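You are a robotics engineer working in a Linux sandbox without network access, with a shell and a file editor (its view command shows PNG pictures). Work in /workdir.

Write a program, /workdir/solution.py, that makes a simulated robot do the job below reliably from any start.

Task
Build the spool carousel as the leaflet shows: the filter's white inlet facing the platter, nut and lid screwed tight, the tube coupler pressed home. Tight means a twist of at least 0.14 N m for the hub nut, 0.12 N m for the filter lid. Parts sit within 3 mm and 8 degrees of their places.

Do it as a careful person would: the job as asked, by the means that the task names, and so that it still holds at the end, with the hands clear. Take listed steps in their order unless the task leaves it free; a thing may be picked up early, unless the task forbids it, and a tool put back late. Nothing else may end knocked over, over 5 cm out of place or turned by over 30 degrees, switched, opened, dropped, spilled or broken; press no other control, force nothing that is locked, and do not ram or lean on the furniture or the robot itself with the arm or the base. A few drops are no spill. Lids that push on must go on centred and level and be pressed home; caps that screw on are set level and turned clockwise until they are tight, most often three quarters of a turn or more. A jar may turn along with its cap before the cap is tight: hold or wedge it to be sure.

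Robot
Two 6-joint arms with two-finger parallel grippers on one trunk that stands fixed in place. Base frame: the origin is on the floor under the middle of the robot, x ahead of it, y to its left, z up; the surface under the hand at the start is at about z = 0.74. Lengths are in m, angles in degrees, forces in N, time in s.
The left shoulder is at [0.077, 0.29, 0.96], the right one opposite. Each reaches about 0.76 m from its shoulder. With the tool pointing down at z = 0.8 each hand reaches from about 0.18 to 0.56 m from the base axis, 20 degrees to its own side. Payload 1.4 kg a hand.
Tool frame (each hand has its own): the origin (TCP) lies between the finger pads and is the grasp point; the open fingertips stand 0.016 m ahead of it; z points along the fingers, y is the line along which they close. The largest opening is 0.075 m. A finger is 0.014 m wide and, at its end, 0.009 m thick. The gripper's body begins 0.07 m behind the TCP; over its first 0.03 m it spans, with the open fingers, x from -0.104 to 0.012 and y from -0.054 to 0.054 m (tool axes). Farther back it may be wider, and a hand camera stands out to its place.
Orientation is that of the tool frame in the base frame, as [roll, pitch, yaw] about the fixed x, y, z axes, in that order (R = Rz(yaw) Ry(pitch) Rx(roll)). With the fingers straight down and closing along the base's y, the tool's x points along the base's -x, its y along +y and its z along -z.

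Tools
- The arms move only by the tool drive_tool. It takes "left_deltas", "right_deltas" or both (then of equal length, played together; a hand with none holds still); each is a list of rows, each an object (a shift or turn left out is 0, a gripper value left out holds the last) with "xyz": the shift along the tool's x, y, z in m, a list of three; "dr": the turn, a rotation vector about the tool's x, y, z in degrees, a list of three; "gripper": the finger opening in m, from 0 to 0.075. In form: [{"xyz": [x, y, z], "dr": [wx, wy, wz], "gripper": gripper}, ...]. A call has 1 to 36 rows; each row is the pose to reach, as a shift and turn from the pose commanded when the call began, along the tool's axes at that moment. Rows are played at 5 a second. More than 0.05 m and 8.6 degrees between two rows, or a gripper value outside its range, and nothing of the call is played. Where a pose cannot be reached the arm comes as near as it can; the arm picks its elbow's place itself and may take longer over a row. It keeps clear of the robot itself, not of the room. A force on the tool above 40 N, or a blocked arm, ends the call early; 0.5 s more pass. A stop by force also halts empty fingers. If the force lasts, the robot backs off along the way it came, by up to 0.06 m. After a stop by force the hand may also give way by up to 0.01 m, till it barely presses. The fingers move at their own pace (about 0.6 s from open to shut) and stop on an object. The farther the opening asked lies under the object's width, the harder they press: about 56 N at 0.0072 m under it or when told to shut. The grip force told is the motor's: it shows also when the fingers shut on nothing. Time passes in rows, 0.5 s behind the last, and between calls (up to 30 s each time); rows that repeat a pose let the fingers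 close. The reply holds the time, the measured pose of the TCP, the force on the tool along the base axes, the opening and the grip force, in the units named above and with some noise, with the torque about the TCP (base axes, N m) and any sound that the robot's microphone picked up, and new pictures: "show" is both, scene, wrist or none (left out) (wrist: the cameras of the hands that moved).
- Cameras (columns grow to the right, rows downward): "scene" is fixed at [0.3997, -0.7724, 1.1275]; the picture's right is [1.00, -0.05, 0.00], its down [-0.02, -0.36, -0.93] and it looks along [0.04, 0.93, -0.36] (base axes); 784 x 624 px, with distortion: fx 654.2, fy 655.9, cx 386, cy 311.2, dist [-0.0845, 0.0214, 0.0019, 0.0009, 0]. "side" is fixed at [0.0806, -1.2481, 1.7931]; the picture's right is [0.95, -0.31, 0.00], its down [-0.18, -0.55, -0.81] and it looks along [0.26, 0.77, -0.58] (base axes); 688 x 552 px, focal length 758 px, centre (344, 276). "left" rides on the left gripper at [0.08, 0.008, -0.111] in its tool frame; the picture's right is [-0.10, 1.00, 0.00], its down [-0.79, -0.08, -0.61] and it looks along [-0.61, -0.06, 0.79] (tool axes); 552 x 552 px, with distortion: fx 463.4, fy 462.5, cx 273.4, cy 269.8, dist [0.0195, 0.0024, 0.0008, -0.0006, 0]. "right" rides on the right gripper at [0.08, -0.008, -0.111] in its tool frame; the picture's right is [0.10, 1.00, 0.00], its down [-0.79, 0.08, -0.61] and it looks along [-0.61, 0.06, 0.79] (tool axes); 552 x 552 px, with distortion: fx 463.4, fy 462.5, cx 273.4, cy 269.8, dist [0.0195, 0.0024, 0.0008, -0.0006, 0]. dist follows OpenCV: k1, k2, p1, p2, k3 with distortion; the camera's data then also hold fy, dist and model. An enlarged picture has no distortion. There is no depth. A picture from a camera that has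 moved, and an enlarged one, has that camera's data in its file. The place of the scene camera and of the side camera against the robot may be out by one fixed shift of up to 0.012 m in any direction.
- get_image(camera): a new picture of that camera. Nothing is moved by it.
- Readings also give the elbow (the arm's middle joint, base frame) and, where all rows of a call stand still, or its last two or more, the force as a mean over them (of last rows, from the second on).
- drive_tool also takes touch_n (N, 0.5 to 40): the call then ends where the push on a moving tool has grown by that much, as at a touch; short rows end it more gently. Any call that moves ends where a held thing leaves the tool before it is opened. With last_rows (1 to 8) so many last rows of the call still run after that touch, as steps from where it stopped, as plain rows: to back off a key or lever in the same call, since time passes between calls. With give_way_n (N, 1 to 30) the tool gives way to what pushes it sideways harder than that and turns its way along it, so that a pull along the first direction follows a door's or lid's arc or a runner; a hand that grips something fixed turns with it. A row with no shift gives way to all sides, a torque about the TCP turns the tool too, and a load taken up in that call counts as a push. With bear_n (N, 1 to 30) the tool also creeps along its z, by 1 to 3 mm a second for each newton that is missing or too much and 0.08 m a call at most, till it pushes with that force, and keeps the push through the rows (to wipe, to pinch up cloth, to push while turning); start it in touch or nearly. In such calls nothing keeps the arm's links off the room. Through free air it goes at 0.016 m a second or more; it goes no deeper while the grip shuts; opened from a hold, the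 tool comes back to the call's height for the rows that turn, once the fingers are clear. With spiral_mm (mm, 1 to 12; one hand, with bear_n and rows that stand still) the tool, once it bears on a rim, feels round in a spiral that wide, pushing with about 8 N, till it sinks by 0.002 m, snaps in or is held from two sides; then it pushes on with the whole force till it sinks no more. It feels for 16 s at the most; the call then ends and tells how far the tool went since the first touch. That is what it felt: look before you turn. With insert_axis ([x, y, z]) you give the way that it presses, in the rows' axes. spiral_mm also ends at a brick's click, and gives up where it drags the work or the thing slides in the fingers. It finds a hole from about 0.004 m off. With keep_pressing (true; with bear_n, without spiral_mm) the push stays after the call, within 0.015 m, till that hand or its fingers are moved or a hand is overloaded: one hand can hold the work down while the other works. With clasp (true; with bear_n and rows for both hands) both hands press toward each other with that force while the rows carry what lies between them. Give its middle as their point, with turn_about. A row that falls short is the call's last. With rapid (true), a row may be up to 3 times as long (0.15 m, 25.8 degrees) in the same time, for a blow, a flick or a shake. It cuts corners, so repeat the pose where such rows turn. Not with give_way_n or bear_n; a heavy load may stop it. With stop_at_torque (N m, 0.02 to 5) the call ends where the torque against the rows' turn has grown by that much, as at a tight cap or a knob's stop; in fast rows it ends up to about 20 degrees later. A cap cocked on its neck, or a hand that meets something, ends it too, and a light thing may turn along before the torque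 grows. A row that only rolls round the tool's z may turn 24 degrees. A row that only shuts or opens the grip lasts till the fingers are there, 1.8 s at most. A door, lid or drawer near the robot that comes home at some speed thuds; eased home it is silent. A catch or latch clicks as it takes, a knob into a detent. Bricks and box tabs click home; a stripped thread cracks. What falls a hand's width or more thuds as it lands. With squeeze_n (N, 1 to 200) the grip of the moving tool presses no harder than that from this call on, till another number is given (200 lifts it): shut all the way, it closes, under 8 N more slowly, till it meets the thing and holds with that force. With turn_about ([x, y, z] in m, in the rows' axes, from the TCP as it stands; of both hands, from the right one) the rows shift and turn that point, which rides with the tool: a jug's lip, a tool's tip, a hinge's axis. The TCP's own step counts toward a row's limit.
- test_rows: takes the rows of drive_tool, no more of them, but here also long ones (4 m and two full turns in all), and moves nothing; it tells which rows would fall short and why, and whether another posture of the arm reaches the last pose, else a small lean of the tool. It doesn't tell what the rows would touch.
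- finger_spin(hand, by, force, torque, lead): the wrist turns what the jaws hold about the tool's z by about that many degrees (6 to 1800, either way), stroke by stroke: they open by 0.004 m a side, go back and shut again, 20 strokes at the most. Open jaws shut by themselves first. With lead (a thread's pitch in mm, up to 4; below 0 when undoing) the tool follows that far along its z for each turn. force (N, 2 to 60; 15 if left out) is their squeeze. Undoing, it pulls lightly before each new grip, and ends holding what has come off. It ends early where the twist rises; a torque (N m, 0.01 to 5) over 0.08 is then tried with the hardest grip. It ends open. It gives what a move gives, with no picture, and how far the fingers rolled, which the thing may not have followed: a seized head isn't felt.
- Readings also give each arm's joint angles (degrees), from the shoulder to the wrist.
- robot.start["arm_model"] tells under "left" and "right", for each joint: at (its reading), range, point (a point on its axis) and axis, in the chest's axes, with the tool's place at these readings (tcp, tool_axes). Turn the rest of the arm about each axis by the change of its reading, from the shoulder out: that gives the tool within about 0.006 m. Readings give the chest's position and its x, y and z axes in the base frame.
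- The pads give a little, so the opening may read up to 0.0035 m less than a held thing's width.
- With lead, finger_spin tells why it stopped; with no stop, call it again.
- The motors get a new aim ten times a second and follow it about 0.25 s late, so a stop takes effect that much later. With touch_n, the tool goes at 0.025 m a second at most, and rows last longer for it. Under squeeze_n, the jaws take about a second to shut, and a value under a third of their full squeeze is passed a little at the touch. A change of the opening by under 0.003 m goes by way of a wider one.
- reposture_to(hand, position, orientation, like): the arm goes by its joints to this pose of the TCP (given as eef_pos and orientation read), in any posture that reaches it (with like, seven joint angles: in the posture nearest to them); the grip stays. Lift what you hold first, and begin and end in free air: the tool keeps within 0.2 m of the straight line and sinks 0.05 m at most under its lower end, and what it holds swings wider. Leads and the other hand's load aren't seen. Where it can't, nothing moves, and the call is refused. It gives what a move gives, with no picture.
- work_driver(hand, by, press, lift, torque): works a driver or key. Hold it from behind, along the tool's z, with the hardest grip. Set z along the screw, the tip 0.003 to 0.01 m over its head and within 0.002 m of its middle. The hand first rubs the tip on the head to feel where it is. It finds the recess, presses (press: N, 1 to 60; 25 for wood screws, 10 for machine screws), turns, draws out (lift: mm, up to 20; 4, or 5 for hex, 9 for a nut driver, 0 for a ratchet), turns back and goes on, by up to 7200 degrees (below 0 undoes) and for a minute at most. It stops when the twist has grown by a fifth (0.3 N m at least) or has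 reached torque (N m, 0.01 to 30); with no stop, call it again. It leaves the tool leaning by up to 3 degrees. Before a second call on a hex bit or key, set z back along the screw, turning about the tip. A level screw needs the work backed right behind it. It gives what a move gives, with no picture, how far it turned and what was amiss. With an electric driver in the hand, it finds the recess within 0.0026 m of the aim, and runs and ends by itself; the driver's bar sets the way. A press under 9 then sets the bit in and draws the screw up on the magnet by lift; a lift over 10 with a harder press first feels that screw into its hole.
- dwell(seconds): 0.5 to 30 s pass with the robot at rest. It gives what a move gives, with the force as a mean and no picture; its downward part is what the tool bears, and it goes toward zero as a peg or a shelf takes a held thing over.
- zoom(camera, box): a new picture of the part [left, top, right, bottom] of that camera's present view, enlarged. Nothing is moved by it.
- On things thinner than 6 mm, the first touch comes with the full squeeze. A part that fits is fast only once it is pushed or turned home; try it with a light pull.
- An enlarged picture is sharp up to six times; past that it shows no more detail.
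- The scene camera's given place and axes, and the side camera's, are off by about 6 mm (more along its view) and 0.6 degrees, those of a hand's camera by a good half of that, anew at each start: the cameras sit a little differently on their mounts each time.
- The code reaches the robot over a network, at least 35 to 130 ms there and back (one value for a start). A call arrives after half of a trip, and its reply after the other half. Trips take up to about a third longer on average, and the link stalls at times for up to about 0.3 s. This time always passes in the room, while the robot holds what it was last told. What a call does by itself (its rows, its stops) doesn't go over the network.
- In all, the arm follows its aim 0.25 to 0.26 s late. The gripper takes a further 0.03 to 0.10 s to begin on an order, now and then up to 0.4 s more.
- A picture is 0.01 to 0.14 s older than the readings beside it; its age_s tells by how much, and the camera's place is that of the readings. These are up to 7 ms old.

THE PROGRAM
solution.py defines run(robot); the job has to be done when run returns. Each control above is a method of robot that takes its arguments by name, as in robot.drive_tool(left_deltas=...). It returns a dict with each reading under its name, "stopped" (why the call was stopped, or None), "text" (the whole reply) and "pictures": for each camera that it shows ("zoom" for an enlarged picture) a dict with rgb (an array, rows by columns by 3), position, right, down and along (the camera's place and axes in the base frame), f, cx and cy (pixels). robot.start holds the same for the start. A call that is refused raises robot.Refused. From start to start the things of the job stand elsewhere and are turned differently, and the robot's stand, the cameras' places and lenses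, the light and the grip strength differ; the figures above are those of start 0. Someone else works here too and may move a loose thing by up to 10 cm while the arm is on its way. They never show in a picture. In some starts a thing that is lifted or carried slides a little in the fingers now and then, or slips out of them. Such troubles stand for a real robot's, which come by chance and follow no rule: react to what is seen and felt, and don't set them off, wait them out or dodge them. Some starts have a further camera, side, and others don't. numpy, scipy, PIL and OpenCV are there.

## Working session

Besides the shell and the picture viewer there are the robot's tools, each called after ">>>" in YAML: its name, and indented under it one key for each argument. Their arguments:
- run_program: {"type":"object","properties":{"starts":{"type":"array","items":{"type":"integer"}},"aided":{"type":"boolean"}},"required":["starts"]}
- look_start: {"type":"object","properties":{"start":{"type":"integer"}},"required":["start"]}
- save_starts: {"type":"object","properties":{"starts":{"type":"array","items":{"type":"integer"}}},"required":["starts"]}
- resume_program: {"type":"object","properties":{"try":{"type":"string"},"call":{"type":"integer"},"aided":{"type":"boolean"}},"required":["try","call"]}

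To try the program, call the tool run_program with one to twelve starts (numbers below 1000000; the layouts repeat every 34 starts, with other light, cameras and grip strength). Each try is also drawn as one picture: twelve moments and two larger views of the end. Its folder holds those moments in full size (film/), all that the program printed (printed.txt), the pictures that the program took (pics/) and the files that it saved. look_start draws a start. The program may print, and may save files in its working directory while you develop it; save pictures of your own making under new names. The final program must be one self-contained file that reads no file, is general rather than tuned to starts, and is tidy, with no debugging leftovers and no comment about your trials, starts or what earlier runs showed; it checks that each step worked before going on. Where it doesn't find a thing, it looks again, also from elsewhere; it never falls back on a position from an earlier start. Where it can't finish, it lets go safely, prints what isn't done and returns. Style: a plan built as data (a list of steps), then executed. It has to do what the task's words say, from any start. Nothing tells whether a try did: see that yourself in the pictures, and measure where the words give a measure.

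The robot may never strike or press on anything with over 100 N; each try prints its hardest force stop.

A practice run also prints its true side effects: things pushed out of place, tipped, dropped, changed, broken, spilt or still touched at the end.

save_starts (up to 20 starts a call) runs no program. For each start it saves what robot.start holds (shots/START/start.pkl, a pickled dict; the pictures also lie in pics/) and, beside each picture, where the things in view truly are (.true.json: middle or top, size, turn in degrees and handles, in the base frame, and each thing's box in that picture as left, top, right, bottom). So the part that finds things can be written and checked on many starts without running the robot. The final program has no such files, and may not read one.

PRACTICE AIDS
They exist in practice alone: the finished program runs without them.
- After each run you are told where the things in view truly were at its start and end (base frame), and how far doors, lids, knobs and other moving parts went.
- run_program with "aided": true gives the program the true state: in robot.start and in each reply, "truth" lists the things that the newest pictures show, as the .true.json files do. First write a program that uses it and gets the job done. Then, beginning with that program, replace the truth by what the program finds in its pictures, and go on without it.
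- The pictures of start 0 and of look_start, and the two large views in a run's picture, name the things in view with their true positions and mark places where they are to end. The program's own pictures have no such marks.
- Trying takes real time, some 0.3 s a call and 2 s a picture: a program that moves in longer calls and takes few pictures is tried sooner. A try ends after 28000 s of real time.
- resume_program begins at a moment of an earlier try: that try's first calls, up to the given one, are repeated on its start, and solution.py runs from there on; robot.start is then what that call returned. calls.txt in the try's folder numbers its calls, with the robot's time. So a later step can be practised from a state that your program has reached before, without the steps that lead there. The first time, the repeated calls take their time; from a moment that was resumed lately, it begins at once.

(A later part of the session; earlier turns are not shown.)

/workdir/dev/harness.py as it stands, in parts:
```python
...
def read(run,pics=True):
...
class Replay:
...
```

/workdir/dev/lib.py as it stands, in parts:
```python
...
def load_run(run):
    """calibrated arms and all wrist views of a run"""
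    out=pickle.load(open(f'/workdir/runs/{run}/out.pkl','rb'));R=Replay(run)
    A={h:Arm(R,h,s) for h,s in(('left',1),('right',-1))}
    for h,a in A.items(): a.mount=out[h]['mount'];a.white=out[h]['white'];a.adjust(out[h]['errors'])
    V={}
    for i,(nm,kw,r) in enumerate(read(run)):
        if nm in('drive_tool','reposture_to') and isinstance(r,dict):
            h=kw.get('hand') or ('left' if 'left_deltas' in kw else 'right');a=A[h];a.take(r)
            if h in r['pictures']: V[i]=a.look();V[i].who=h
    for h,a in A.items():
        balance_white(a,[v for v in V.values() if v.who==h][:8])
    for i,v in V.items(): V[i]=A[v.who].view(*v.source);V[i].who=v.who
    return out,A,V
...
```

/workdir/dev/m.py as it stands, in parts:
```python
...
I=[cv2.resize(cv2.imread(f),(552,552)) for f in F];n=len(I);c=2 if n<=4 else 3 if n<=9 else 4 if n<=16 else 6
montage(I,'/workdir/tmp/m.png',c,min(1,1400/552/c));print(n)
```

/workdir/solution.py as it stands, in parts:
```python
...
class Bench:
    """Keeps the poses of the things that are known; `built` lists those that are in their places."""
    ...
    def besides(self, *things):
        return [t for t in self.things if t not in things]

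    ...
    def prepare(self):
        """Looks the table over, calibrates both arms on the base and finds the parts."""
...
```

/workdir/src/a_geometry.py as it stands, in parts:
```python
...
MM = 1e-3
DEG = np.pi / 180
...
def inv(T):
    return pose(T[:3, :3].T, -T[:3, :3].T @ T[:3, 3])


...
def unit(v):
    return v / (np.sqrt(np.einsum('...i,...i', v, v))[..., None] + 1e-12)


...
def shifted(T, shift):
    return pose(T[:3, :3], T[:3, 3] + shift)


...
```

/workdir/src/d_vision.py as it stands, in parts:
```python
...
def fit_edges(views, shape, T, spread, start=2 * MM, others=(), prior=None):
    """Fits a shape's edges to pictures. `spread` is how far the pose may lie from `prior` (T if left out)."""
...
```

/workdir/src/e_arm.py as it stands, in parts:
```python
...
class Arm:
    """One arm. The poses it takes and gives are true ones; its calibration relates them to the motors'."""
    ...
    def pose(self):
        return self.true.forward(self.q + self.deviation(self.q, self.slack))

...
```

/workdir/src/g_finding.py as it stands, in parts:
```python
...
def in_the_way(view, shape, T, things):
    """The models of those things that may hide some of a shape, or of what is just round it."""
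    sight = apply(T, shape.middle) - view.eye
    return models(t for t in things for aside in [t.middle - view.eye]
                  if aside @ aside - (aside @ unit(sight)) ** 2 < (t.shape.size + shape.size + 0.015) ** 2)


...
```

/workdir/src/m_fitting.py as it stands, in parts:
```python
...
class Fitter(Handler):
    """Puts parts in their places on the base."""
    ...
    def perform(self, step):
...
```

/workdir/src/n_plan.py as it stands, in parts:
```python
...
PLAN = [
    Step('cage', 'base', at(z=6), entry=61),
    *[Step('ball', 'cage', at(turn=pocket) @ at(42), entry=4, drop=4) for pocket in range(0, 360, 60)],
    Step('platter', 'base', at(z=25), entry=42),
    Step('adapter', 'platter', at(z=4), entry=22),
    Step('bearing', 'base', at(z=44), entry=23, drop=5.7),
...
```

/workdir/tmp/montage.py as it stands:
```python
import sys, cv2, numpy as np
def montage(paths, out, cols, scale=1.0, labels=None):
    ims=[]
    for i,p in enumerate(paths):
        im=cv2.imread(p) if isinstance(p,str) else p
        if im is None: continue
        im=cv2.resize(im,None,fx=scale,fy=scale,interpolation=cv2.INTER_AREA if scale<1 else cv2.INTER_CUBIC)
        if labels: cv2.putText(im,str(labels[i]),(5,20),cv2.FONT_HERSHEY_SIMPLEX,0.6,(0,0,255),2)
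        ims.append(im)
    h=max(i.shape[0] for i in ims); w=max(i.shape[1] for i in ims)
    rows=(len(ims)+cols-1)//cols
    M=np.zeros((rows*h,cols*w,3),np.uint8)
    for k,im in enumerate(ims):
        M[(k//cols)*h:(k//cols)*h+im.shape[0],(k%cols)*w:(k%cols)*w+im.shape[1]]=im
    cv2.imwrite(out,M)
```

```bash
cd /workdir/dev && export OMP_NUM_THREADS=1 && cat > pics.py <<'E'
"""pics.py run a b [cols] : montage of the pictures in calls a..b"""
from lib import *
run=sys.argv[1].replace('s','_start');want=[int(x) for x in sys.argv[2].split(',')] if ',' in sys.argv[2] else range(*[int(x)+i for i,x in enumerate(sys.argv[2].split('-'))]);I=[];n=-1
for nm,kw,r in read(run,False):
    if not isinstance(r,dict): continue
    n+=1
    if n>max(want): break
    if n in want:
        for k,p in r['pictures'].items():
            im=cv2.resize(cv2.imdecode(p['rgb'],1)[:,:,::-1].copy(),(552,552));cv2.putText(im,f'{n} {k}',(5,25),0,.8,(255,0,255),2);I.append(im)
n=len(I);c=2 if n<=4 else 3 if n<=9 and n!=8 else 4 if n<=16 else 6
montage(I,'/workdir/tmp/m.png',c,min(1,1400/552/c));print(n)
E
python3 pics.py 027s8 22-37
```

```text
16
```

View /workdir/tmp/m.png

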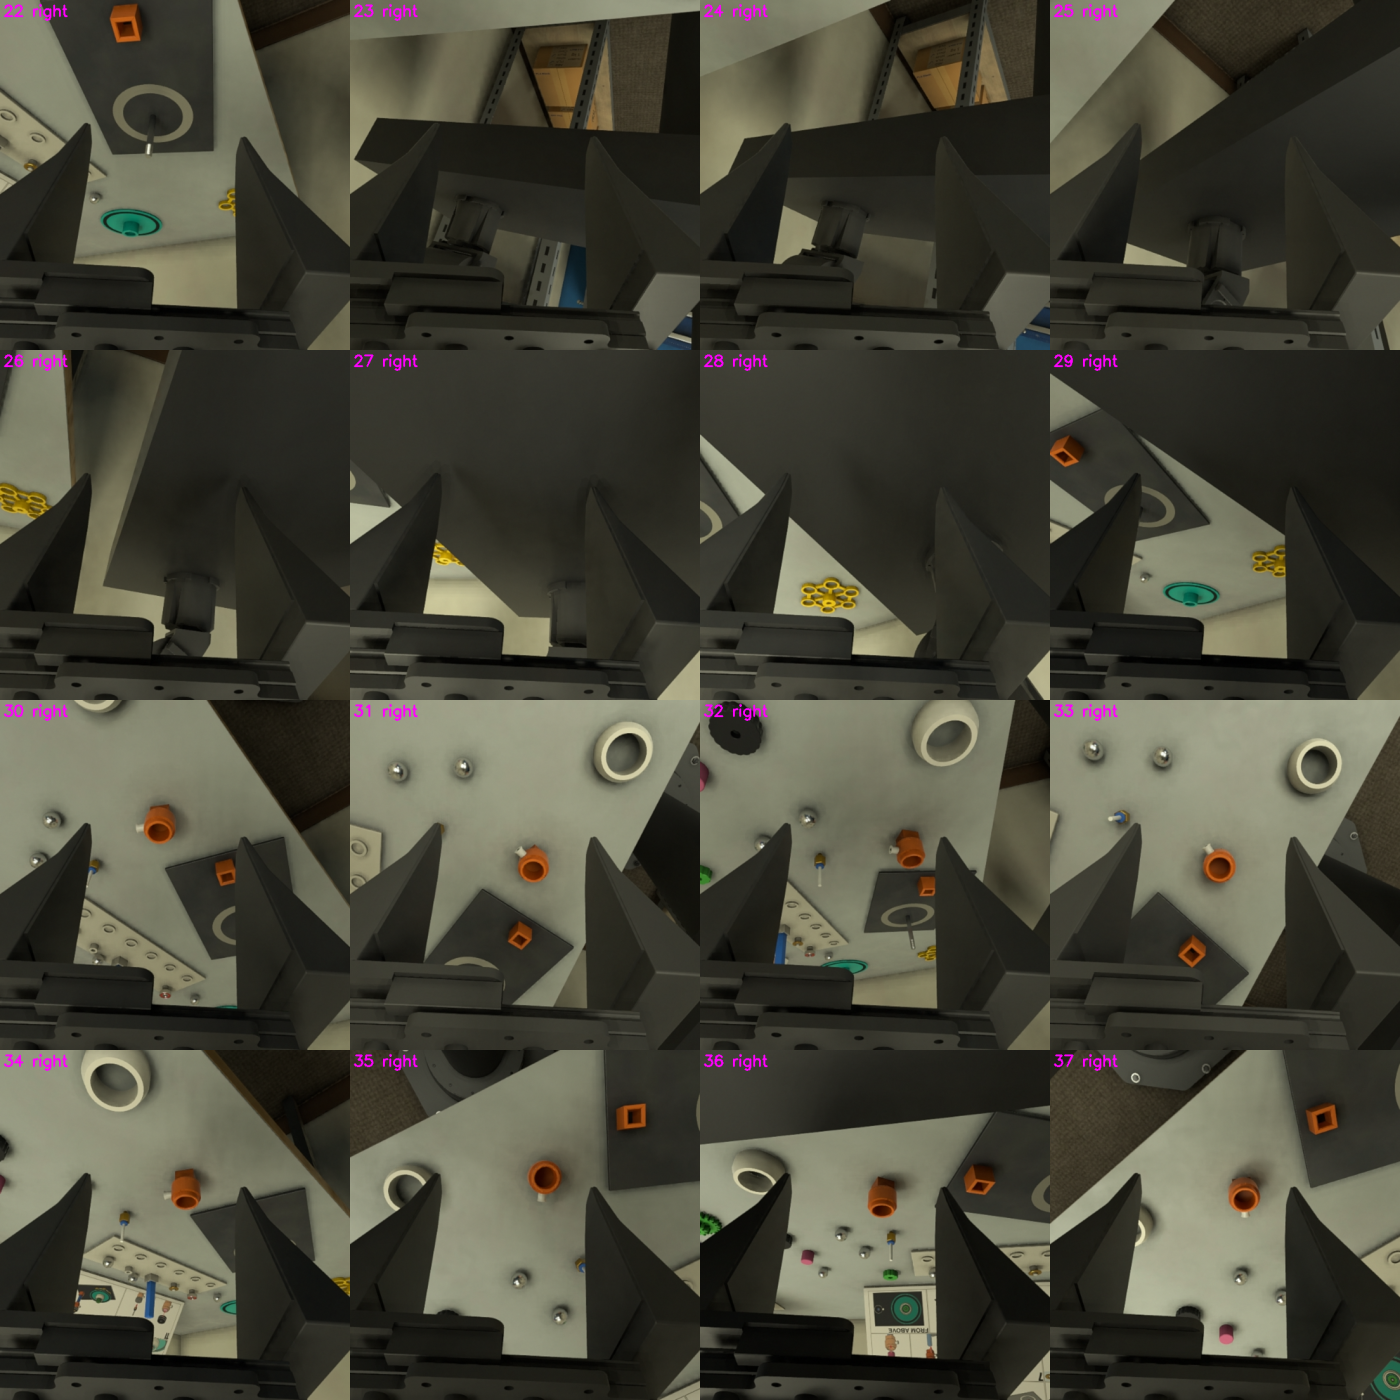

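```bash
cd /workdir/dev && export OMP_NUM_THREADS=1 && cat > prep.py <<'E'
"""prep.py RUN.. : replays a run with its own source and keeps what calibration needs -> prep.pkl"""
from lib import *
import lib
lib.log=lambda *a:None
def pack(src): return (dict(src[0],rgb=cv2.imencode('.png',src[0]['rgb'])[1]),*src[1:])
for name in sys.argv[1:]:
    R=Replay(name);b=Fitter(R,PLAN);out=dict(survey={'left':[],'right':[]},ring={'left':[],'right':[]},prior={},loc=[]);mode=[None]
    t0,c0,l0=Bench.tour,Bench.calibrate_on,Bench.locate
    def tour(s,arm,poses):
        V=t0(s,arm,poses)
        if mode[0]!='work': out[mode[0] or 'survey'][arm.name]+=[pack(v.source) for v in V]
        return V
    def cal(s,arm,base,spread):
        mode[0]='ring';out['prior'][arm.name]=base;r=c0(s,arm,base,spread);mode[0]=None;return r
    def loc(s,arm,part,reach):
        z0=Arm.zoom;V=[]
        Arm.zoom=lambda a,*k:V.append(z0(a,*k)) or V[-1]
        try: l0(s,arm,part,reach)
        finally: Arm.zoom=z0
        v=V[0];ot=in_the_way(v,part.shape,part.pose,s.besides(part));sight=unit(part.middle-v.eye)
        F=[fit_edges([v],part.shape,shifted(part.pose,sight*d*MM),[.01]*3+[1*DEG,1*DEG,5*DEG],1*MM,ot) for d in(-6,0,6)];f=max(F,key=lambda f:f.share)
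        out['loc'].append((arm.name,part.kind,arm.q.copy(),arm.slack.copy(),inv(v.tool)@f.pose,part.pose.copy(),f.share))
    Bench.tour,Bench.calibrate_on,Bench.locate=tour,cal,loc
    try:
        b.prepare();mode[0]='work';out['arms']={a.name:(a.errors.copy(),a.mount.copy(),a.white.copy()) for a in b.arms};out['things']=[(t.kind,t.pose.copy()) for t in b.things]
        for step in PLAN: b.perform(step)
    except (End,Trouble) as e: print(name,'ended',R.n,e)
    Bench.tour,Bench.calibrate_on,Bench.locate=t0,c0,l0
    pickle.dump(out,open(f'/workdir/runs/{name}/prep.pkl','wb'));print(name,len(out['loc']),flush=True)
E
export SRC=/workdir/old/src_027; (python3 prep.py 027_start8 027_start7 027_start9 027_start10 > /tmp/p1.txt 2>&1 & python3 prep.py 027_start11 027_start12 027_start13 027_start14 > /tmp/p2.txt 2>&1 & ) ; cd ..; sed -n '/^\[17[0-9]\]/,$p' runs/027_start14/log.txt | cut -c1-135 | grep -vE " close | base 0" | tail -32; ls runs/027_start14/dbg | tail -12 | tr '\n' ' '
```

```text
[177]   settled [-1.67 -1.98  8.25]
[179]   held 0.92 31 (1.7 -1.3 -0.7 | 0.5 1.0 0.0)
[180]   measure cage 0.83 0.97 589 (-0.2 -0.0 0.1 | 0.0 -0.2 -0.1)
[180]   before [-2.04 -1.86  7.67] q3 81
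[181]   sunk to 4: [-1.05 -1.32  4.76] [-0.6  0.   1.4] 
[184]   measure ball 0.95 0.98 40 (0.7 0.4 -0.0 | -0.7 0.4 8.1)
[185] STEP ball t 372.1
[188]   measure ball 0.61 0.44 23 (-0.2 2.8 0.0 | -0.0 -0.0 0.0)
[199] found ball 0.56 [158.18  46.99 740.  ] 
[199] TROUBLE the ball was not where it had been seen
[203]   measure ball 0.07 0.10 40 (11.8 -3.6 -0.0 | -0.0 0.0 0.0)
[259] TROUBLE the ball was not where it had been seen
[273] found ball 0.52 [158.17  49.48 740.  ] 
[276]   measure ball 0.21 0.18 40 (-3.9 12.8 -0.0 | 0.0 0.0 0.0)
[297] found ball 0.95 [621.25  63.74 740.  ] 
[297] TROUBLE the ball was not where it had been seen
[302]   measure ball 0.50 0.41 25 (-0.6 2.8 0.0 | -0.0 -0.0 0.0)
[358] TROUBLE the ball was not where it had been seen
[372] found ball 0.44 [159.41  48.23 740.  ] 
[374]   measure ball 0.07 0.09 40 (-7.8 6.1 -0.0 | -0.0 0.0 0.0)
[377] found ball 0.9 [202.37  -7.45 740.  ] 
[377] TROUBLE the ball was not where it had been seen
[382]   measure ball 0.07 0.23 40 (2.1 0.5 -0.0 | 0.0 0.0 0.0)
[393] found ball 0.95 [622.49  63.73 740.  ] 
[393] TROUBLE the ball was not where it had been seen
[398]   measure ball 0.49 0.32 23 (-1.7 2.7 -0.0 | -0.0 0.0 -0.0)
[454] TROUBLE the ball was not where it had been seen
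[468] found ball 0.45 [159.4   49.47 740.  ] 
[470]   measure ball 0.08 0.09 40 (-7.8 -8.3 -0.0 | -0.0 0.0 0.0)
[473] found ball 0.9 [202.37  -6.19 740.  ] 
[473] TROUBLE the ball was not where it had been seen
[474] END real 1458
0180_056_cage.jpg 0183_057_base.jpg 0184_058_ball.jpg 0185_side.jpg 0188_059_ball.jpg 0203_060_ball.jpg 0276_061_ball.jpg 0302_062_ball.jpg 0374_063_ball.jpg 0382_064_ball.jpg 0398_065_ball.jpg 0470_066_ball.jpg 
```

```bash
cd /workdir; ls; wc -l src/*.py; cat /tmp/p1.txt /tmp/p2.txt; ls runs | tail -20; ps aux | grep python | head; diff -r src old/src_027 && echo same
```

```text
dev
old
pics
runs
shots
solution.py
src
start0
state
tmp
   190 src/a_geometry.py
   212 src/b_solids.py
   120 src/c_parts.py
   210 src/d_vision.py
   250 src/e_arm.py
    63 src/f_calibration.py
   258 src/g_finding.py
   128 src/h_room.py
   252 src/i_bench.py
    96 src/j_grasps.py
   274 src/k_handling.py
    99 src/l_screwing.py
   293 src/m_fitting.py
    34 src/n_plan.py
  2479 total
022_start7
023_start0
023_start1
023_start2
023_start3
023_start4
023_start5
023_start6
023_start7
024_start3
025_start3
026_start3
027_start10
027_start11
027_start12
027_start13
027_start14
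027_start7
027_start8
027_start9
agent     2141  0.0  0.0   4320  2636 ?        S    17:41   0:00 grep python
same
```

```bash
cd /workdir; cat src/a_geometry.py src/e_arm.py
```

```text
"""Builds the spool carousel with two soft arms that are guided by their hand cameras.

The arms first calibrate themselves on the carousel's base plate and survey the table. Then the
steps of PLAN are carried out in order: each part is found, picked up, measured in the fingers,
lined up with its place, put there and checked in a fresh picture.

Lengths are in metres and angles in radians unless a name or a docstring says otherwise.
"""
from collections import Counter
from contextlib import suppress
from dataclasses import dataclass, replace
from itertools import combinations, product

import cv2
import numpy as np
from scipy.optimize import least_squares
from scipy.spatial import ConvexHull
from scipy.spatial.transform import Rotation

MM = 1e-3
DEG = np.pi / 180
TABLE = 0.74
UP = np.array([0.0, 0.0, 1.0])


class Trouble(Exception):
    """Something did not go as it should; the step may be tried again."""


# ---------------------------------------------------------------------------------------------
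# Poses
# ---------------------------------------------------------------------------------------------

def rot(vector):
    """Rotation matrix of a rotation vector."""
    return cv2.Rodrigues(np.array(vector, float))[0]


def rotvec(R):
    return Rotation.from_matrix(R[:3, :3]).as_rotvec()


def pose(R=None, p=(0, 0, 0)):
    T = np.eye(4)
    if R is not None:
        T[:3, :3] = R
    T[:3, 3] = p
    return T


def inv(T):
    return pose(T[:3, :3].T, -T[:3, :3].T @ T[:3, 3])


def apply(T, points):
    return np.asarray(points, float) @ T[:3, :3].T + T[:3, 3]


def unit(v):
    return v / (np.sqrt(np.einsum('...i,...i', v, v))[..., None] + 1e-12)


def spin(angle):
    return pose(rot(UP * angle))


def shifted(T, shift):
    return pose(T[:3, :3], T[:3, 3] + shift)


def raised(T, height):
    return shifted(T, UP * height)


def nudged(T, step):
    """T shifted by step[:3] and turned about its own origin by step[3:], both along outer axes."""
    return pose(rot(step[3:]) @ T[:3, :3], T[:3, 3] + step[:3])


def difference(T, origin):
    """The step that nudges `origin` into T."""
    return np.r_[T[:3, 3] - origin[:3, 3], rotvec(T[:3, :3] @ origin[:3, :3].T)]


def heading(T):
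    return np.arctan2(T[1, 0] - T[0, 1], T[0, 0] + T[1, 1])


def bearing(vector):
    return np.arctan2(vector[1], vector[0])


def wrap(angle, period=2 * np.pi):
    return (angle + period / 2) % period - period / 2


def angle_between(a, b):
    return np.arccos(np.clip(unit(a) @ unit(b), -1, 1))


def swing(a, b):
    """The smallest rotation that turns direction a into direction b."""
    return rot(unit(np.cross(a, b)) * angle_between(a, b))


def apart(A, B):
    """Distance between two poses, seen from above."""
    return np.linalg.norm(A[:2, 3] - B[:2, 3])


def tool_pose(point, yaw, pitch):
    """Fingers down, closing level; a positive pitch points them towards `yaw`, away from the camera."""
    return pose(rot(UP * yaw) @ rot([0, -pitch, 0]) @ np.diag([-1.0, 1.0, -1.0]), point)


# ---------------------------------------------------------------------------------------------
# Kinematics
# ---------------------------------------------------------------------------------------------

LIMITS = np.array([[-148, 173], [-88, 118], [2, 175], [-88, 88], [2, 178], [-118, 118]]) * DEG


class Chain:
    """The six joints of one arm; `side` is 1 for the left arm and -1 for the right one.

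    `stand` and `hand` are the steps by which the shoulder and the hand sit off their nominal places.
    """

    def __init__(self, side, stand=(0.0,) * 6, hand=(0.0,) * 6):
        self.side = side
        self.shoulder = np.array([0.06, 0.3 * side, 0.96])
        self.stand = nudged(pose(p=self.shoulder), stand) @ pose(p=-self.shoulder)
        self.hand = nudged(np.eye(4), hand)
        self.points = self.shoulder + np.array([
            [0, 0, -0.0409], [0.02, 0, 0], [0.02, 0, 0.264], [-0.04, 0, 0.509],
            [-0.0795, 0, 0.583], [-0.04, -0.0353 * side, 0.583]])
        self.axes = np.array([[0, 0, -side], [0, 1, 0], [0, 1, 0], [0, 1, 0], [-side, 0, 0], [0, 1, 0]], float)
        self.tool = pose([[1, 0, 0], [0, 0, -side], [0, side, 0]], self.shoulder + [0.004, -0.1663 * side, 0.583])

    def frames(self, q):
        """The tool's pose, and a point and the direction of each joint's axis."""
        T, points, axes = self.stand, [], []
        for point, axis, angle in zip(self.points, self.axes, q):
            points.append(apply(T, point))
            axes.append(T[:3, :3] @ axis)
            R = rot(axis * angle)
            T = T @ pose(R, point - R @ point)
        return T @ self.tool @ self.hand, np.array(points), np.array(axes)

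    def forward(self, q):
        return self.frames(q)[0]

    def jacobian(self, q, point):
        _, points, axes = self.frames(q)
        return np.r_[np.cross(axes, point - points).T, axes.T]

    def gravity(self, q):
        """Rough torque of the arm's own weight on each joint."""
        T, points, axes = self.frames(q)
        centres = np.array([points[0], (points[1] + points[2]) / 2, (points[2] + points[3]) / 2,
                            points[4], points[5], apply(T, [-0.044, 0, -0.08])])
        weights = np.outer([0, 1.4, 1.0, 0.45, 0.35, 0.7], -9.81 * UP)
        return np.array([axes[j] @ np.cross(centres[j:] - points[j], weights[j:]).sum(0) for j in range(6)])

    def inverse(self, T):
        """Joint angles for one tool pose or for an array of them; NaN where it is out of reach."""
        T = inv(self.stand) @ T @ inv(self.hand)
        R = T[..., :3, :3]
        wrist = T[..., :3, 3] - R @ [0.044, 0, 0.1663] - self.shoulder
        azimuth = np.arctan2(wrist[..., 1], wrist[..., 0])
        c, s = np.cos(azimuth)[..., None], np.sin(azimuth)[..., None]
        out, across, up = c * R[..., 0, :] + s * R[..., 1, :], c * R[..., 1, :] - s * R[..., 0, :], R[..., 2, :]
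        q5 = np.arccos(np.clip(-self.side * across[..., 2], -1, 1))
        slope = np.arctan2(out[..., 2], up[..., 2])
        u = np.hypot(wrist[..., 0], wrist[..., 1]) - 0.02 - 0.074 * np.sin(slope)
        w = wrist[..., 2] - 0.074 * np.cos(slope)
        upper, fore, crank = 0.264, np.hypot(0.06, 0.245), np.arctan2(0.06, 0.245)
        cosine = (u * u + w * w - upper ** 2 - fore ** 2) / (2 * upper * fore)
        bend = np.arccos(np.where(abs(cosine) <= 1, cosine, np.nan))
        q2 = np.arctan2(u, w) - np.arctan2(fore * np.sin(bend), upper + fore * np.cos(bend))
        x_out = np.cos(slope) * out[..., 0] - np.sin(slope) * up[..., 0]
        x_up = np.sin(slope) * out[..., 0] + np.cos(slope) * up[..., 0]
        q6 = np.arctan2(-self.side * np.sin(q5) * across[..., 0] - np.cos(q5) * x_up, x_out)
        return np.stack([-self.side * azimuth, q2, bend + crank, wrap(slope - q2 - bend - crank), q5, q6], -1)

    @staticmethod
    def room(q):
        """How far the joints are from their limits and from a straight elbow."""
        margin = np.minimum(q - LIMITS[:, 0], LIMITS[:, 1] - q).min(-1)
        return np.nan_to_num(np.minimum(margin, q[..., 2] - 24 * DEG), nan=-1.0)


# ---------------------------------------------------------------------------------------------
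# The hand and the arm
# ---------------------------------------------------------------------------------------------

WIDE_OPEN = 0.075
FINGERTIPS = np.array([[0.006, 0, 0.016], [-0.006, 0, 0.016]])
SHELF = Shape([block('dark', (-100, 161), (-445, 445), (810, 863))])


class Hand:
    """The gripper at some opening: the outline of its fingers, and what it hides from its camera."""

    OUTLINES = ([(6.04, 2.62, 16), (6.12, 7.34, -11.05), (6.33, 20.92, -44)],
                [(5.5, 0, 16), (-4.86, 0, 16), (-17.55, 0.05, 2.18), (-47.5, 2.08, -31)])
    PIECES = ([(x, y, z) for xs, ys, z in (((-5.5, 6.5), (-0.5, 3.6), 17), ((-31, 6.7), (-0.5, 8.2), -11))
               for x in xs for y in ys],
              [(x, y, z) for xs, ys, z in (((-31, 6.7), (-0.5, 8.2), -10), ((-100, 7), (2, 31), -62))
               for x in xs for y in ys])
    BODY = block('dark', (-110, 13), (-80, 80), (-120, -56))
    middle = np.zeros(3)

    def __init__(self, opening):
        self.half = opening / 2 / MM
        fingers = [Convex('dark', finger) for piece in self.PIECES for finger in self.pair(piece)]
        self.blocks = Shape([self.BODY] + fingers).blocks

    def pair(self, points):
        return [(np.array(points) + [0, self.half, 0]) * [1, side, 1] for side in (-1, 1)]

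    def edges(self, eye):
        lines = [(a * MM, b * MM) for o in self.OUTLINES for line in self.pair(o) for a, b in zip(line, line[1:])]
        points = np.vstack([a + np.outer(np.linspace(0.15, 0.85, 12), b - a) for a, b in lines])
        return points, np.repeat([unit(b - a) for a, b in lines], 12, 0), np.ones(len(points))


class Friction:
    """Learns how far each joint trails its command: a bias and a dead band, both growing with the load."""

    SCATTER = np.diag([(0.5 * MM) ** 2] * 3 + [(0.17 * DEG) ** 2] * 3)
    DRIFT = np.diag(np.r_[[0.005, 0.02, 0.02, 0.01, 0.005, 0.005], np.zeros(18)] * DEG) ** 2

    def __init__(self):
        self.values = DEG * np.ravel([[0, 0, -0.1, 0.03, 0, 0], [0] * 6, [0.26, 0.3, 0.3, 0.36, 0.38, 0.33], [0, 0.05, 0.06, 0.1, 0.1, 0]])
        self.doubt = np.diag(DEG * np.ravel([[0.03, 0.15, 0.2, 0.1, 0.03, 0.03], [0, 0.02, 0.02, 0.15, 0.15, 0],
                                             [0.07] * 6, [0, 0.015, 0.02, 0.05, 0.05, 0]])) ** 2

    @staticmethod
    def terms(way, load):
        return np.hstack([np.diag(term) for term in (np.ones(6), load, way, way * abs(load))])

    def lead(self, way, load):
        """What must be added to the commands of joints that go `way` (1 or -1) or are to stand (0)."""
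        return self.terms(way, load) @ self.values

    def learn(self, way, load, trail, jacobian):
        moved, terms, spread = way != 0, self.terms(way, load), np.linalg.pinv(jacobian)
        noise = (spread @ self.SCATTER @ spread.T + np.eye(6) * (0.07 * DEG) ** 2)[np.ix_(moved, moved)]
        terms, miss = terms[moved], (trail - terms @ self.values)[moved]
        self.doubt = self.doubt + self.DRIFT
        weight = np.linalg.inv(terms @ self.doubt @ terms.T + noise)
        if miss @ weight @ miss < 30:
            gain = self.doubt @ terms.T @ weight
            self.values, self.doubt = self.values + gain @ miss, self.doubt - gain @ terms @ self.doubt


class Arm:
    """One arm. The poses it takes and gives are true ones; its calibration relates them to the motors'."""

    STIFFNESS = np.array([80.0, 80.0, 80.0, 10.0, 10.0, 10.0])
    NEGLIGIBLE = np.array([0.05, 0.03, 0.03, 0.06, 0.12, 0.3]) * DEG
    # Rows: joint offsets, flex per N m of weight, play, the shoulder's step and the hand's step.
    UNITS = np.array([[DEG] * 6] * 3 + [[MM] * 3 + [DEG] * 3] * 2)
    USUAL = UNITS * [[0] * 6, [0, 0.04, 0.06, 0.45, 0.35, 0], [0.13, 0, 0, 0.02, 0.05, 0.05], [0] * 6, [0] * 6]
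    SPREAD = UNITS * [[2.5] * 6, [0.001, 0.04, 0.06, 0.15, 0.15, 0.001], [0.05, 0.02, 0.03, 0.02, 0.03, 0.03],
                      [5, 5, 5, 1, 1, 0.001], [1, 1, 1.5, 0.15, 0.15, 0.1]]

    def __init__(self, robot, name, side):
        self.robot, self.name, self.chain = robot, name, Chain(side)
        self.mount, self.white = np.eye(4), np.ones(3)
        self.friction, self.slack = Friction(), np.zeros(6)
        self.q = None
        self.take(robot.start)
        self.adjust(self.USUAL)
        self.aim = self.chain.forward(self.q)
        self.lens = View(robot.start['pictures'][name])
        self.told_camera = inv(self.aim) @ self.lens.told

    # Readings and calibration

    def take(self, reply):
        self.reply = reply
        turn = Rotation.from_euler('xyz', self.reading('orientation'), degrees=True).as_matrix()
        q = self.chain.inverse(pose(turn, self.reading('eef_pos')))
        if np.isnan(q).any():
            q = self.reading('joint angles')[[0, 1, 3, 4, 5, 6]] * DEG
        if self.q is not None:
            self.slack = np.clip(self.slack + (q - self.q) / (0.15 * DEG), -1, 1)
        self.q = q
        self.width = float(self.reading('grip_width'))

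    def reading(self, name):
        return np.array(self.reply[f'{self.name}_{name}'], float)

    def adjust(self, errors):
        self.errors = errors
        self.offsets, self.flex, self.play = errors[:3]
        self.true = Chain(self.chain.side, *errors[3:])
        self.goal = self.pose

    def deviation(self, q, slack):
        return self.offsets + self.flex * self.chain.gravity(q) - self.play * slack

    @property
    def pose(self):
        return self.true.forward(self.q + self.deviation(self.q, self.slack))

    @property
    def camera(self):
        """The camera's pose in the tool's frame."""
        return self.mount @ self.told_camera

    def motors(self, T):
        """The motor angles that put the tool at a true pose, with the play in the middle."""
        q = self.true.inverse(T)
        if np.isnan(q).any():
            raise Trouble(f'the {self.name} arm cannot reach that far')
        return q - self.deviation(q - self.offsets, 0)

    def room(self, T):
        q = self.true.inverse(T)
        return np.minimum(Chain.room(q), Chain.room(q - self.offsets))

    # Pictures

    def view(self, picture, q, slack, opening):
        tool = self.true.forward(q + self.deviation(q, slack))
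        view = View(picture, blockers=[(Hand(opening), tool), (SHELF, np.eye(4))], white=self.white)
        view.place = tool @ self.mount @ inv(self.chain.forward(q)) @ view.told
        view.tool, view.source = tool, (picture, q, slack, opening)
        return view

    def look(self):
        """A fresh picture from the hand's camera."""
        reply = self.reply
        if self.name not in reply.get('pictures', {}):
            reply = self.robot.get_image(camera=self.name)
        self.reply = dict(self.reply, pictures={})
        return self.view(reply['pictures'][self.name], self.q, self.slack, self.width)

    def zoom(self, point, radius):
        """An enlarged picture of what lies within `radius` of a point."""
        self.lens.place = self.pose @ self.camera
        size = self.lens.size
        half = int(np.clip(radius / self.lens.pixel_size(point), size.min() / 8, size.min() / 2 - 1))
        u, v = np.clip(self.lens.project(point), half, size - half).astype(int).tolist()
        reply = self.robot.zoom(camera=self.name, box=[u - half, v - half, u + half, v + half])
        return self.view(reply['pictures']['zoom'], self.q, self.slack, self.width)

    # Motion

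    def drive(self, qs, grip=None, show=False, grip_row=0, **options):
        """Commands motor angles, one set a row. Long steps are divided, and rows are rounded as the robot rounds them."""
        aims, last = [], self.aim
        for q in qs:
            step = difference(self.chain.forward(q), last)
            count = int(max(np.linalg.norm(step[:3]) / 0.048, np.linalg.norm(step[3:]) / (8.3 * DEG))) + 1
            aims += [nudged(last, step * (k + 1) / count) for k in range(count)]
            last = aims[-1]
        for first in range(0, len(aims), 36):
            batch = aims[first:first + 36]
            deltas = [inv(self.aim) @ aim for aim in batch]
            rows = [{'xyz': d[:3, 3].round(4).tolist(), 'dr': (rotvec(d) / DEG).round(2).tolist()} for d in deltas]
            if grip is not None:
                rows[-grip_row]['gripper'] = float(np.clip(grip, 0, WIDE_OPEN))
            if show and first + 36 >= len(aims):
                options['show'] = 'wrist'
            self.take(self.robot.drive_tool(**{self.name + '_deltas': rows}, **options))
            self.aim = self.aim @ pose(rot(np.multiply(rows[-1]['dr'], DEG)), rows[-1]['xyz'])
            why = self.reply['stopped'] or next((v for k, v in self.reply.items() if 'out of reach' in k), None)
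            if why:
                self.anchor()
                raise Trouble(f'the {self.name} arm was stopped: {why}')

    @property
    def command(self):
        return self.chain.inverse(self.aim)

    def anchor(self):
        """Sets the commanded pose outright, to where the arm is."""
        T = self.chain.forward(self.q)
        angles = Rotation.from_matrix(T[:3, :3]).as_euler('xyz', degrees=True)
        with suppress(self.robot.Refused):
            self.take(self.robot.reposture_to(hand=self.name, position=T[:3, 3].tolist(), orientation=angles.tolist()))
        self.aim, self.goal = T, self.pose

    def pushing(self, q, wrench):
        """What must be added to the motors' commands for the tool to exert a wrench."""
        return self.chain.jacobian(q, self.chain.forward(q)[:3, 3]).T @ wrench / self.STIFFNESS

    def follow(self, path, hold=0, grip=None, show=False, free=True, wrench=None, **options):
        """Moves through true poses, one a row. In free air it learns how far each joint trails."""
        way, travel, edge, rows = np.zeros(6), np.zeros(6), self.q - self.play * self.slack, []
        for T in path:
            q = self.motors(T)
            change = np.where(abs(q - edge) > self.NEGLIGIBLE, q - edge, 0)
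            travel = np.where(change * travel < 0, 0, travel) + change
            way, edge = np.sign(travel), edge + change
            rest = np.where(way == 0, self.q, edge + self.play * way)
            rows.append(rest + self.friction.lead(way, self.chain.gravity(q)) + (0 if wrench is None else self.pushing(q, wrench)))
        self.goal = path[-1]
        self.drive(rows + rows[-1:] * hold, grip, show, **options)
        if free and hold:
            way, jacobian = way * (abs(travel) > 0.35 * DEG), self.chain.jacobian(q, self.aim[:3, 3])
            self.friction.learn(way, self.chain.gravity(q), rows[-1] - self.q, jacobian)

    def glide(self, T, step=0.03, **options):
        """Moves straight to a pose, at most `step` a row, easing in and out."""
        self.follow(straight(self.goal, T, step), **options)

    def error(self, T, point=(0, 0, 0)):
        """How far a point that rides with the tool is from where it would be with the tool at T."""
        return apply(self.pose, point) - apply(T, point)

    def descend(self, T, tolerance, point=(0, 0, 0), step=0.01):
        """Comes down on a pose in free air; if it misses, it draws back a little and comes down again."""
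        self.glide(T, step, hold=1)
        back, bias = 0.003 * UP - 0.005 * T[:3, 2], np.zeros(3)
        for _ in range(4):
            if np.linalg.norm(self.error(T, point) * [1, 1, 0.5]) > tolerance:
                self.follow([shifted(T, back * t - bias) for t in (1, 1, 0.4, 0)], hold=1)
                bias = np.clip(bias + 0.5 * self.error(T, point), -2 * MM, 2 * MM)

    def grip(self, opening, **options):
        """Eases the joints, so that the tool stays where it is, and then moves the fingers."""
        self.follow([self.pose], hold=1, grip=opening, free=False, grip_row=1, **options)


def eased(length):
    """Fractions of a way that is `length` rows long at full speed."""
    count = int(np.ceil(length * 1.3 + 0.5 * (length > 0.6))) or 1
    t = np.arange(1, count + 1) / count
    return 0.4 * t + 0.6 * t * t * (3 - 2 * t)


def straight(start, end, step):
    change = difference(end, start)
    length = max(np.linalg.norm(change[:3]) / step, np.linalg.norm(change[3:]) / (8 * DEG))
    return [nudged(start, change * t) for t in eased(length)]
```

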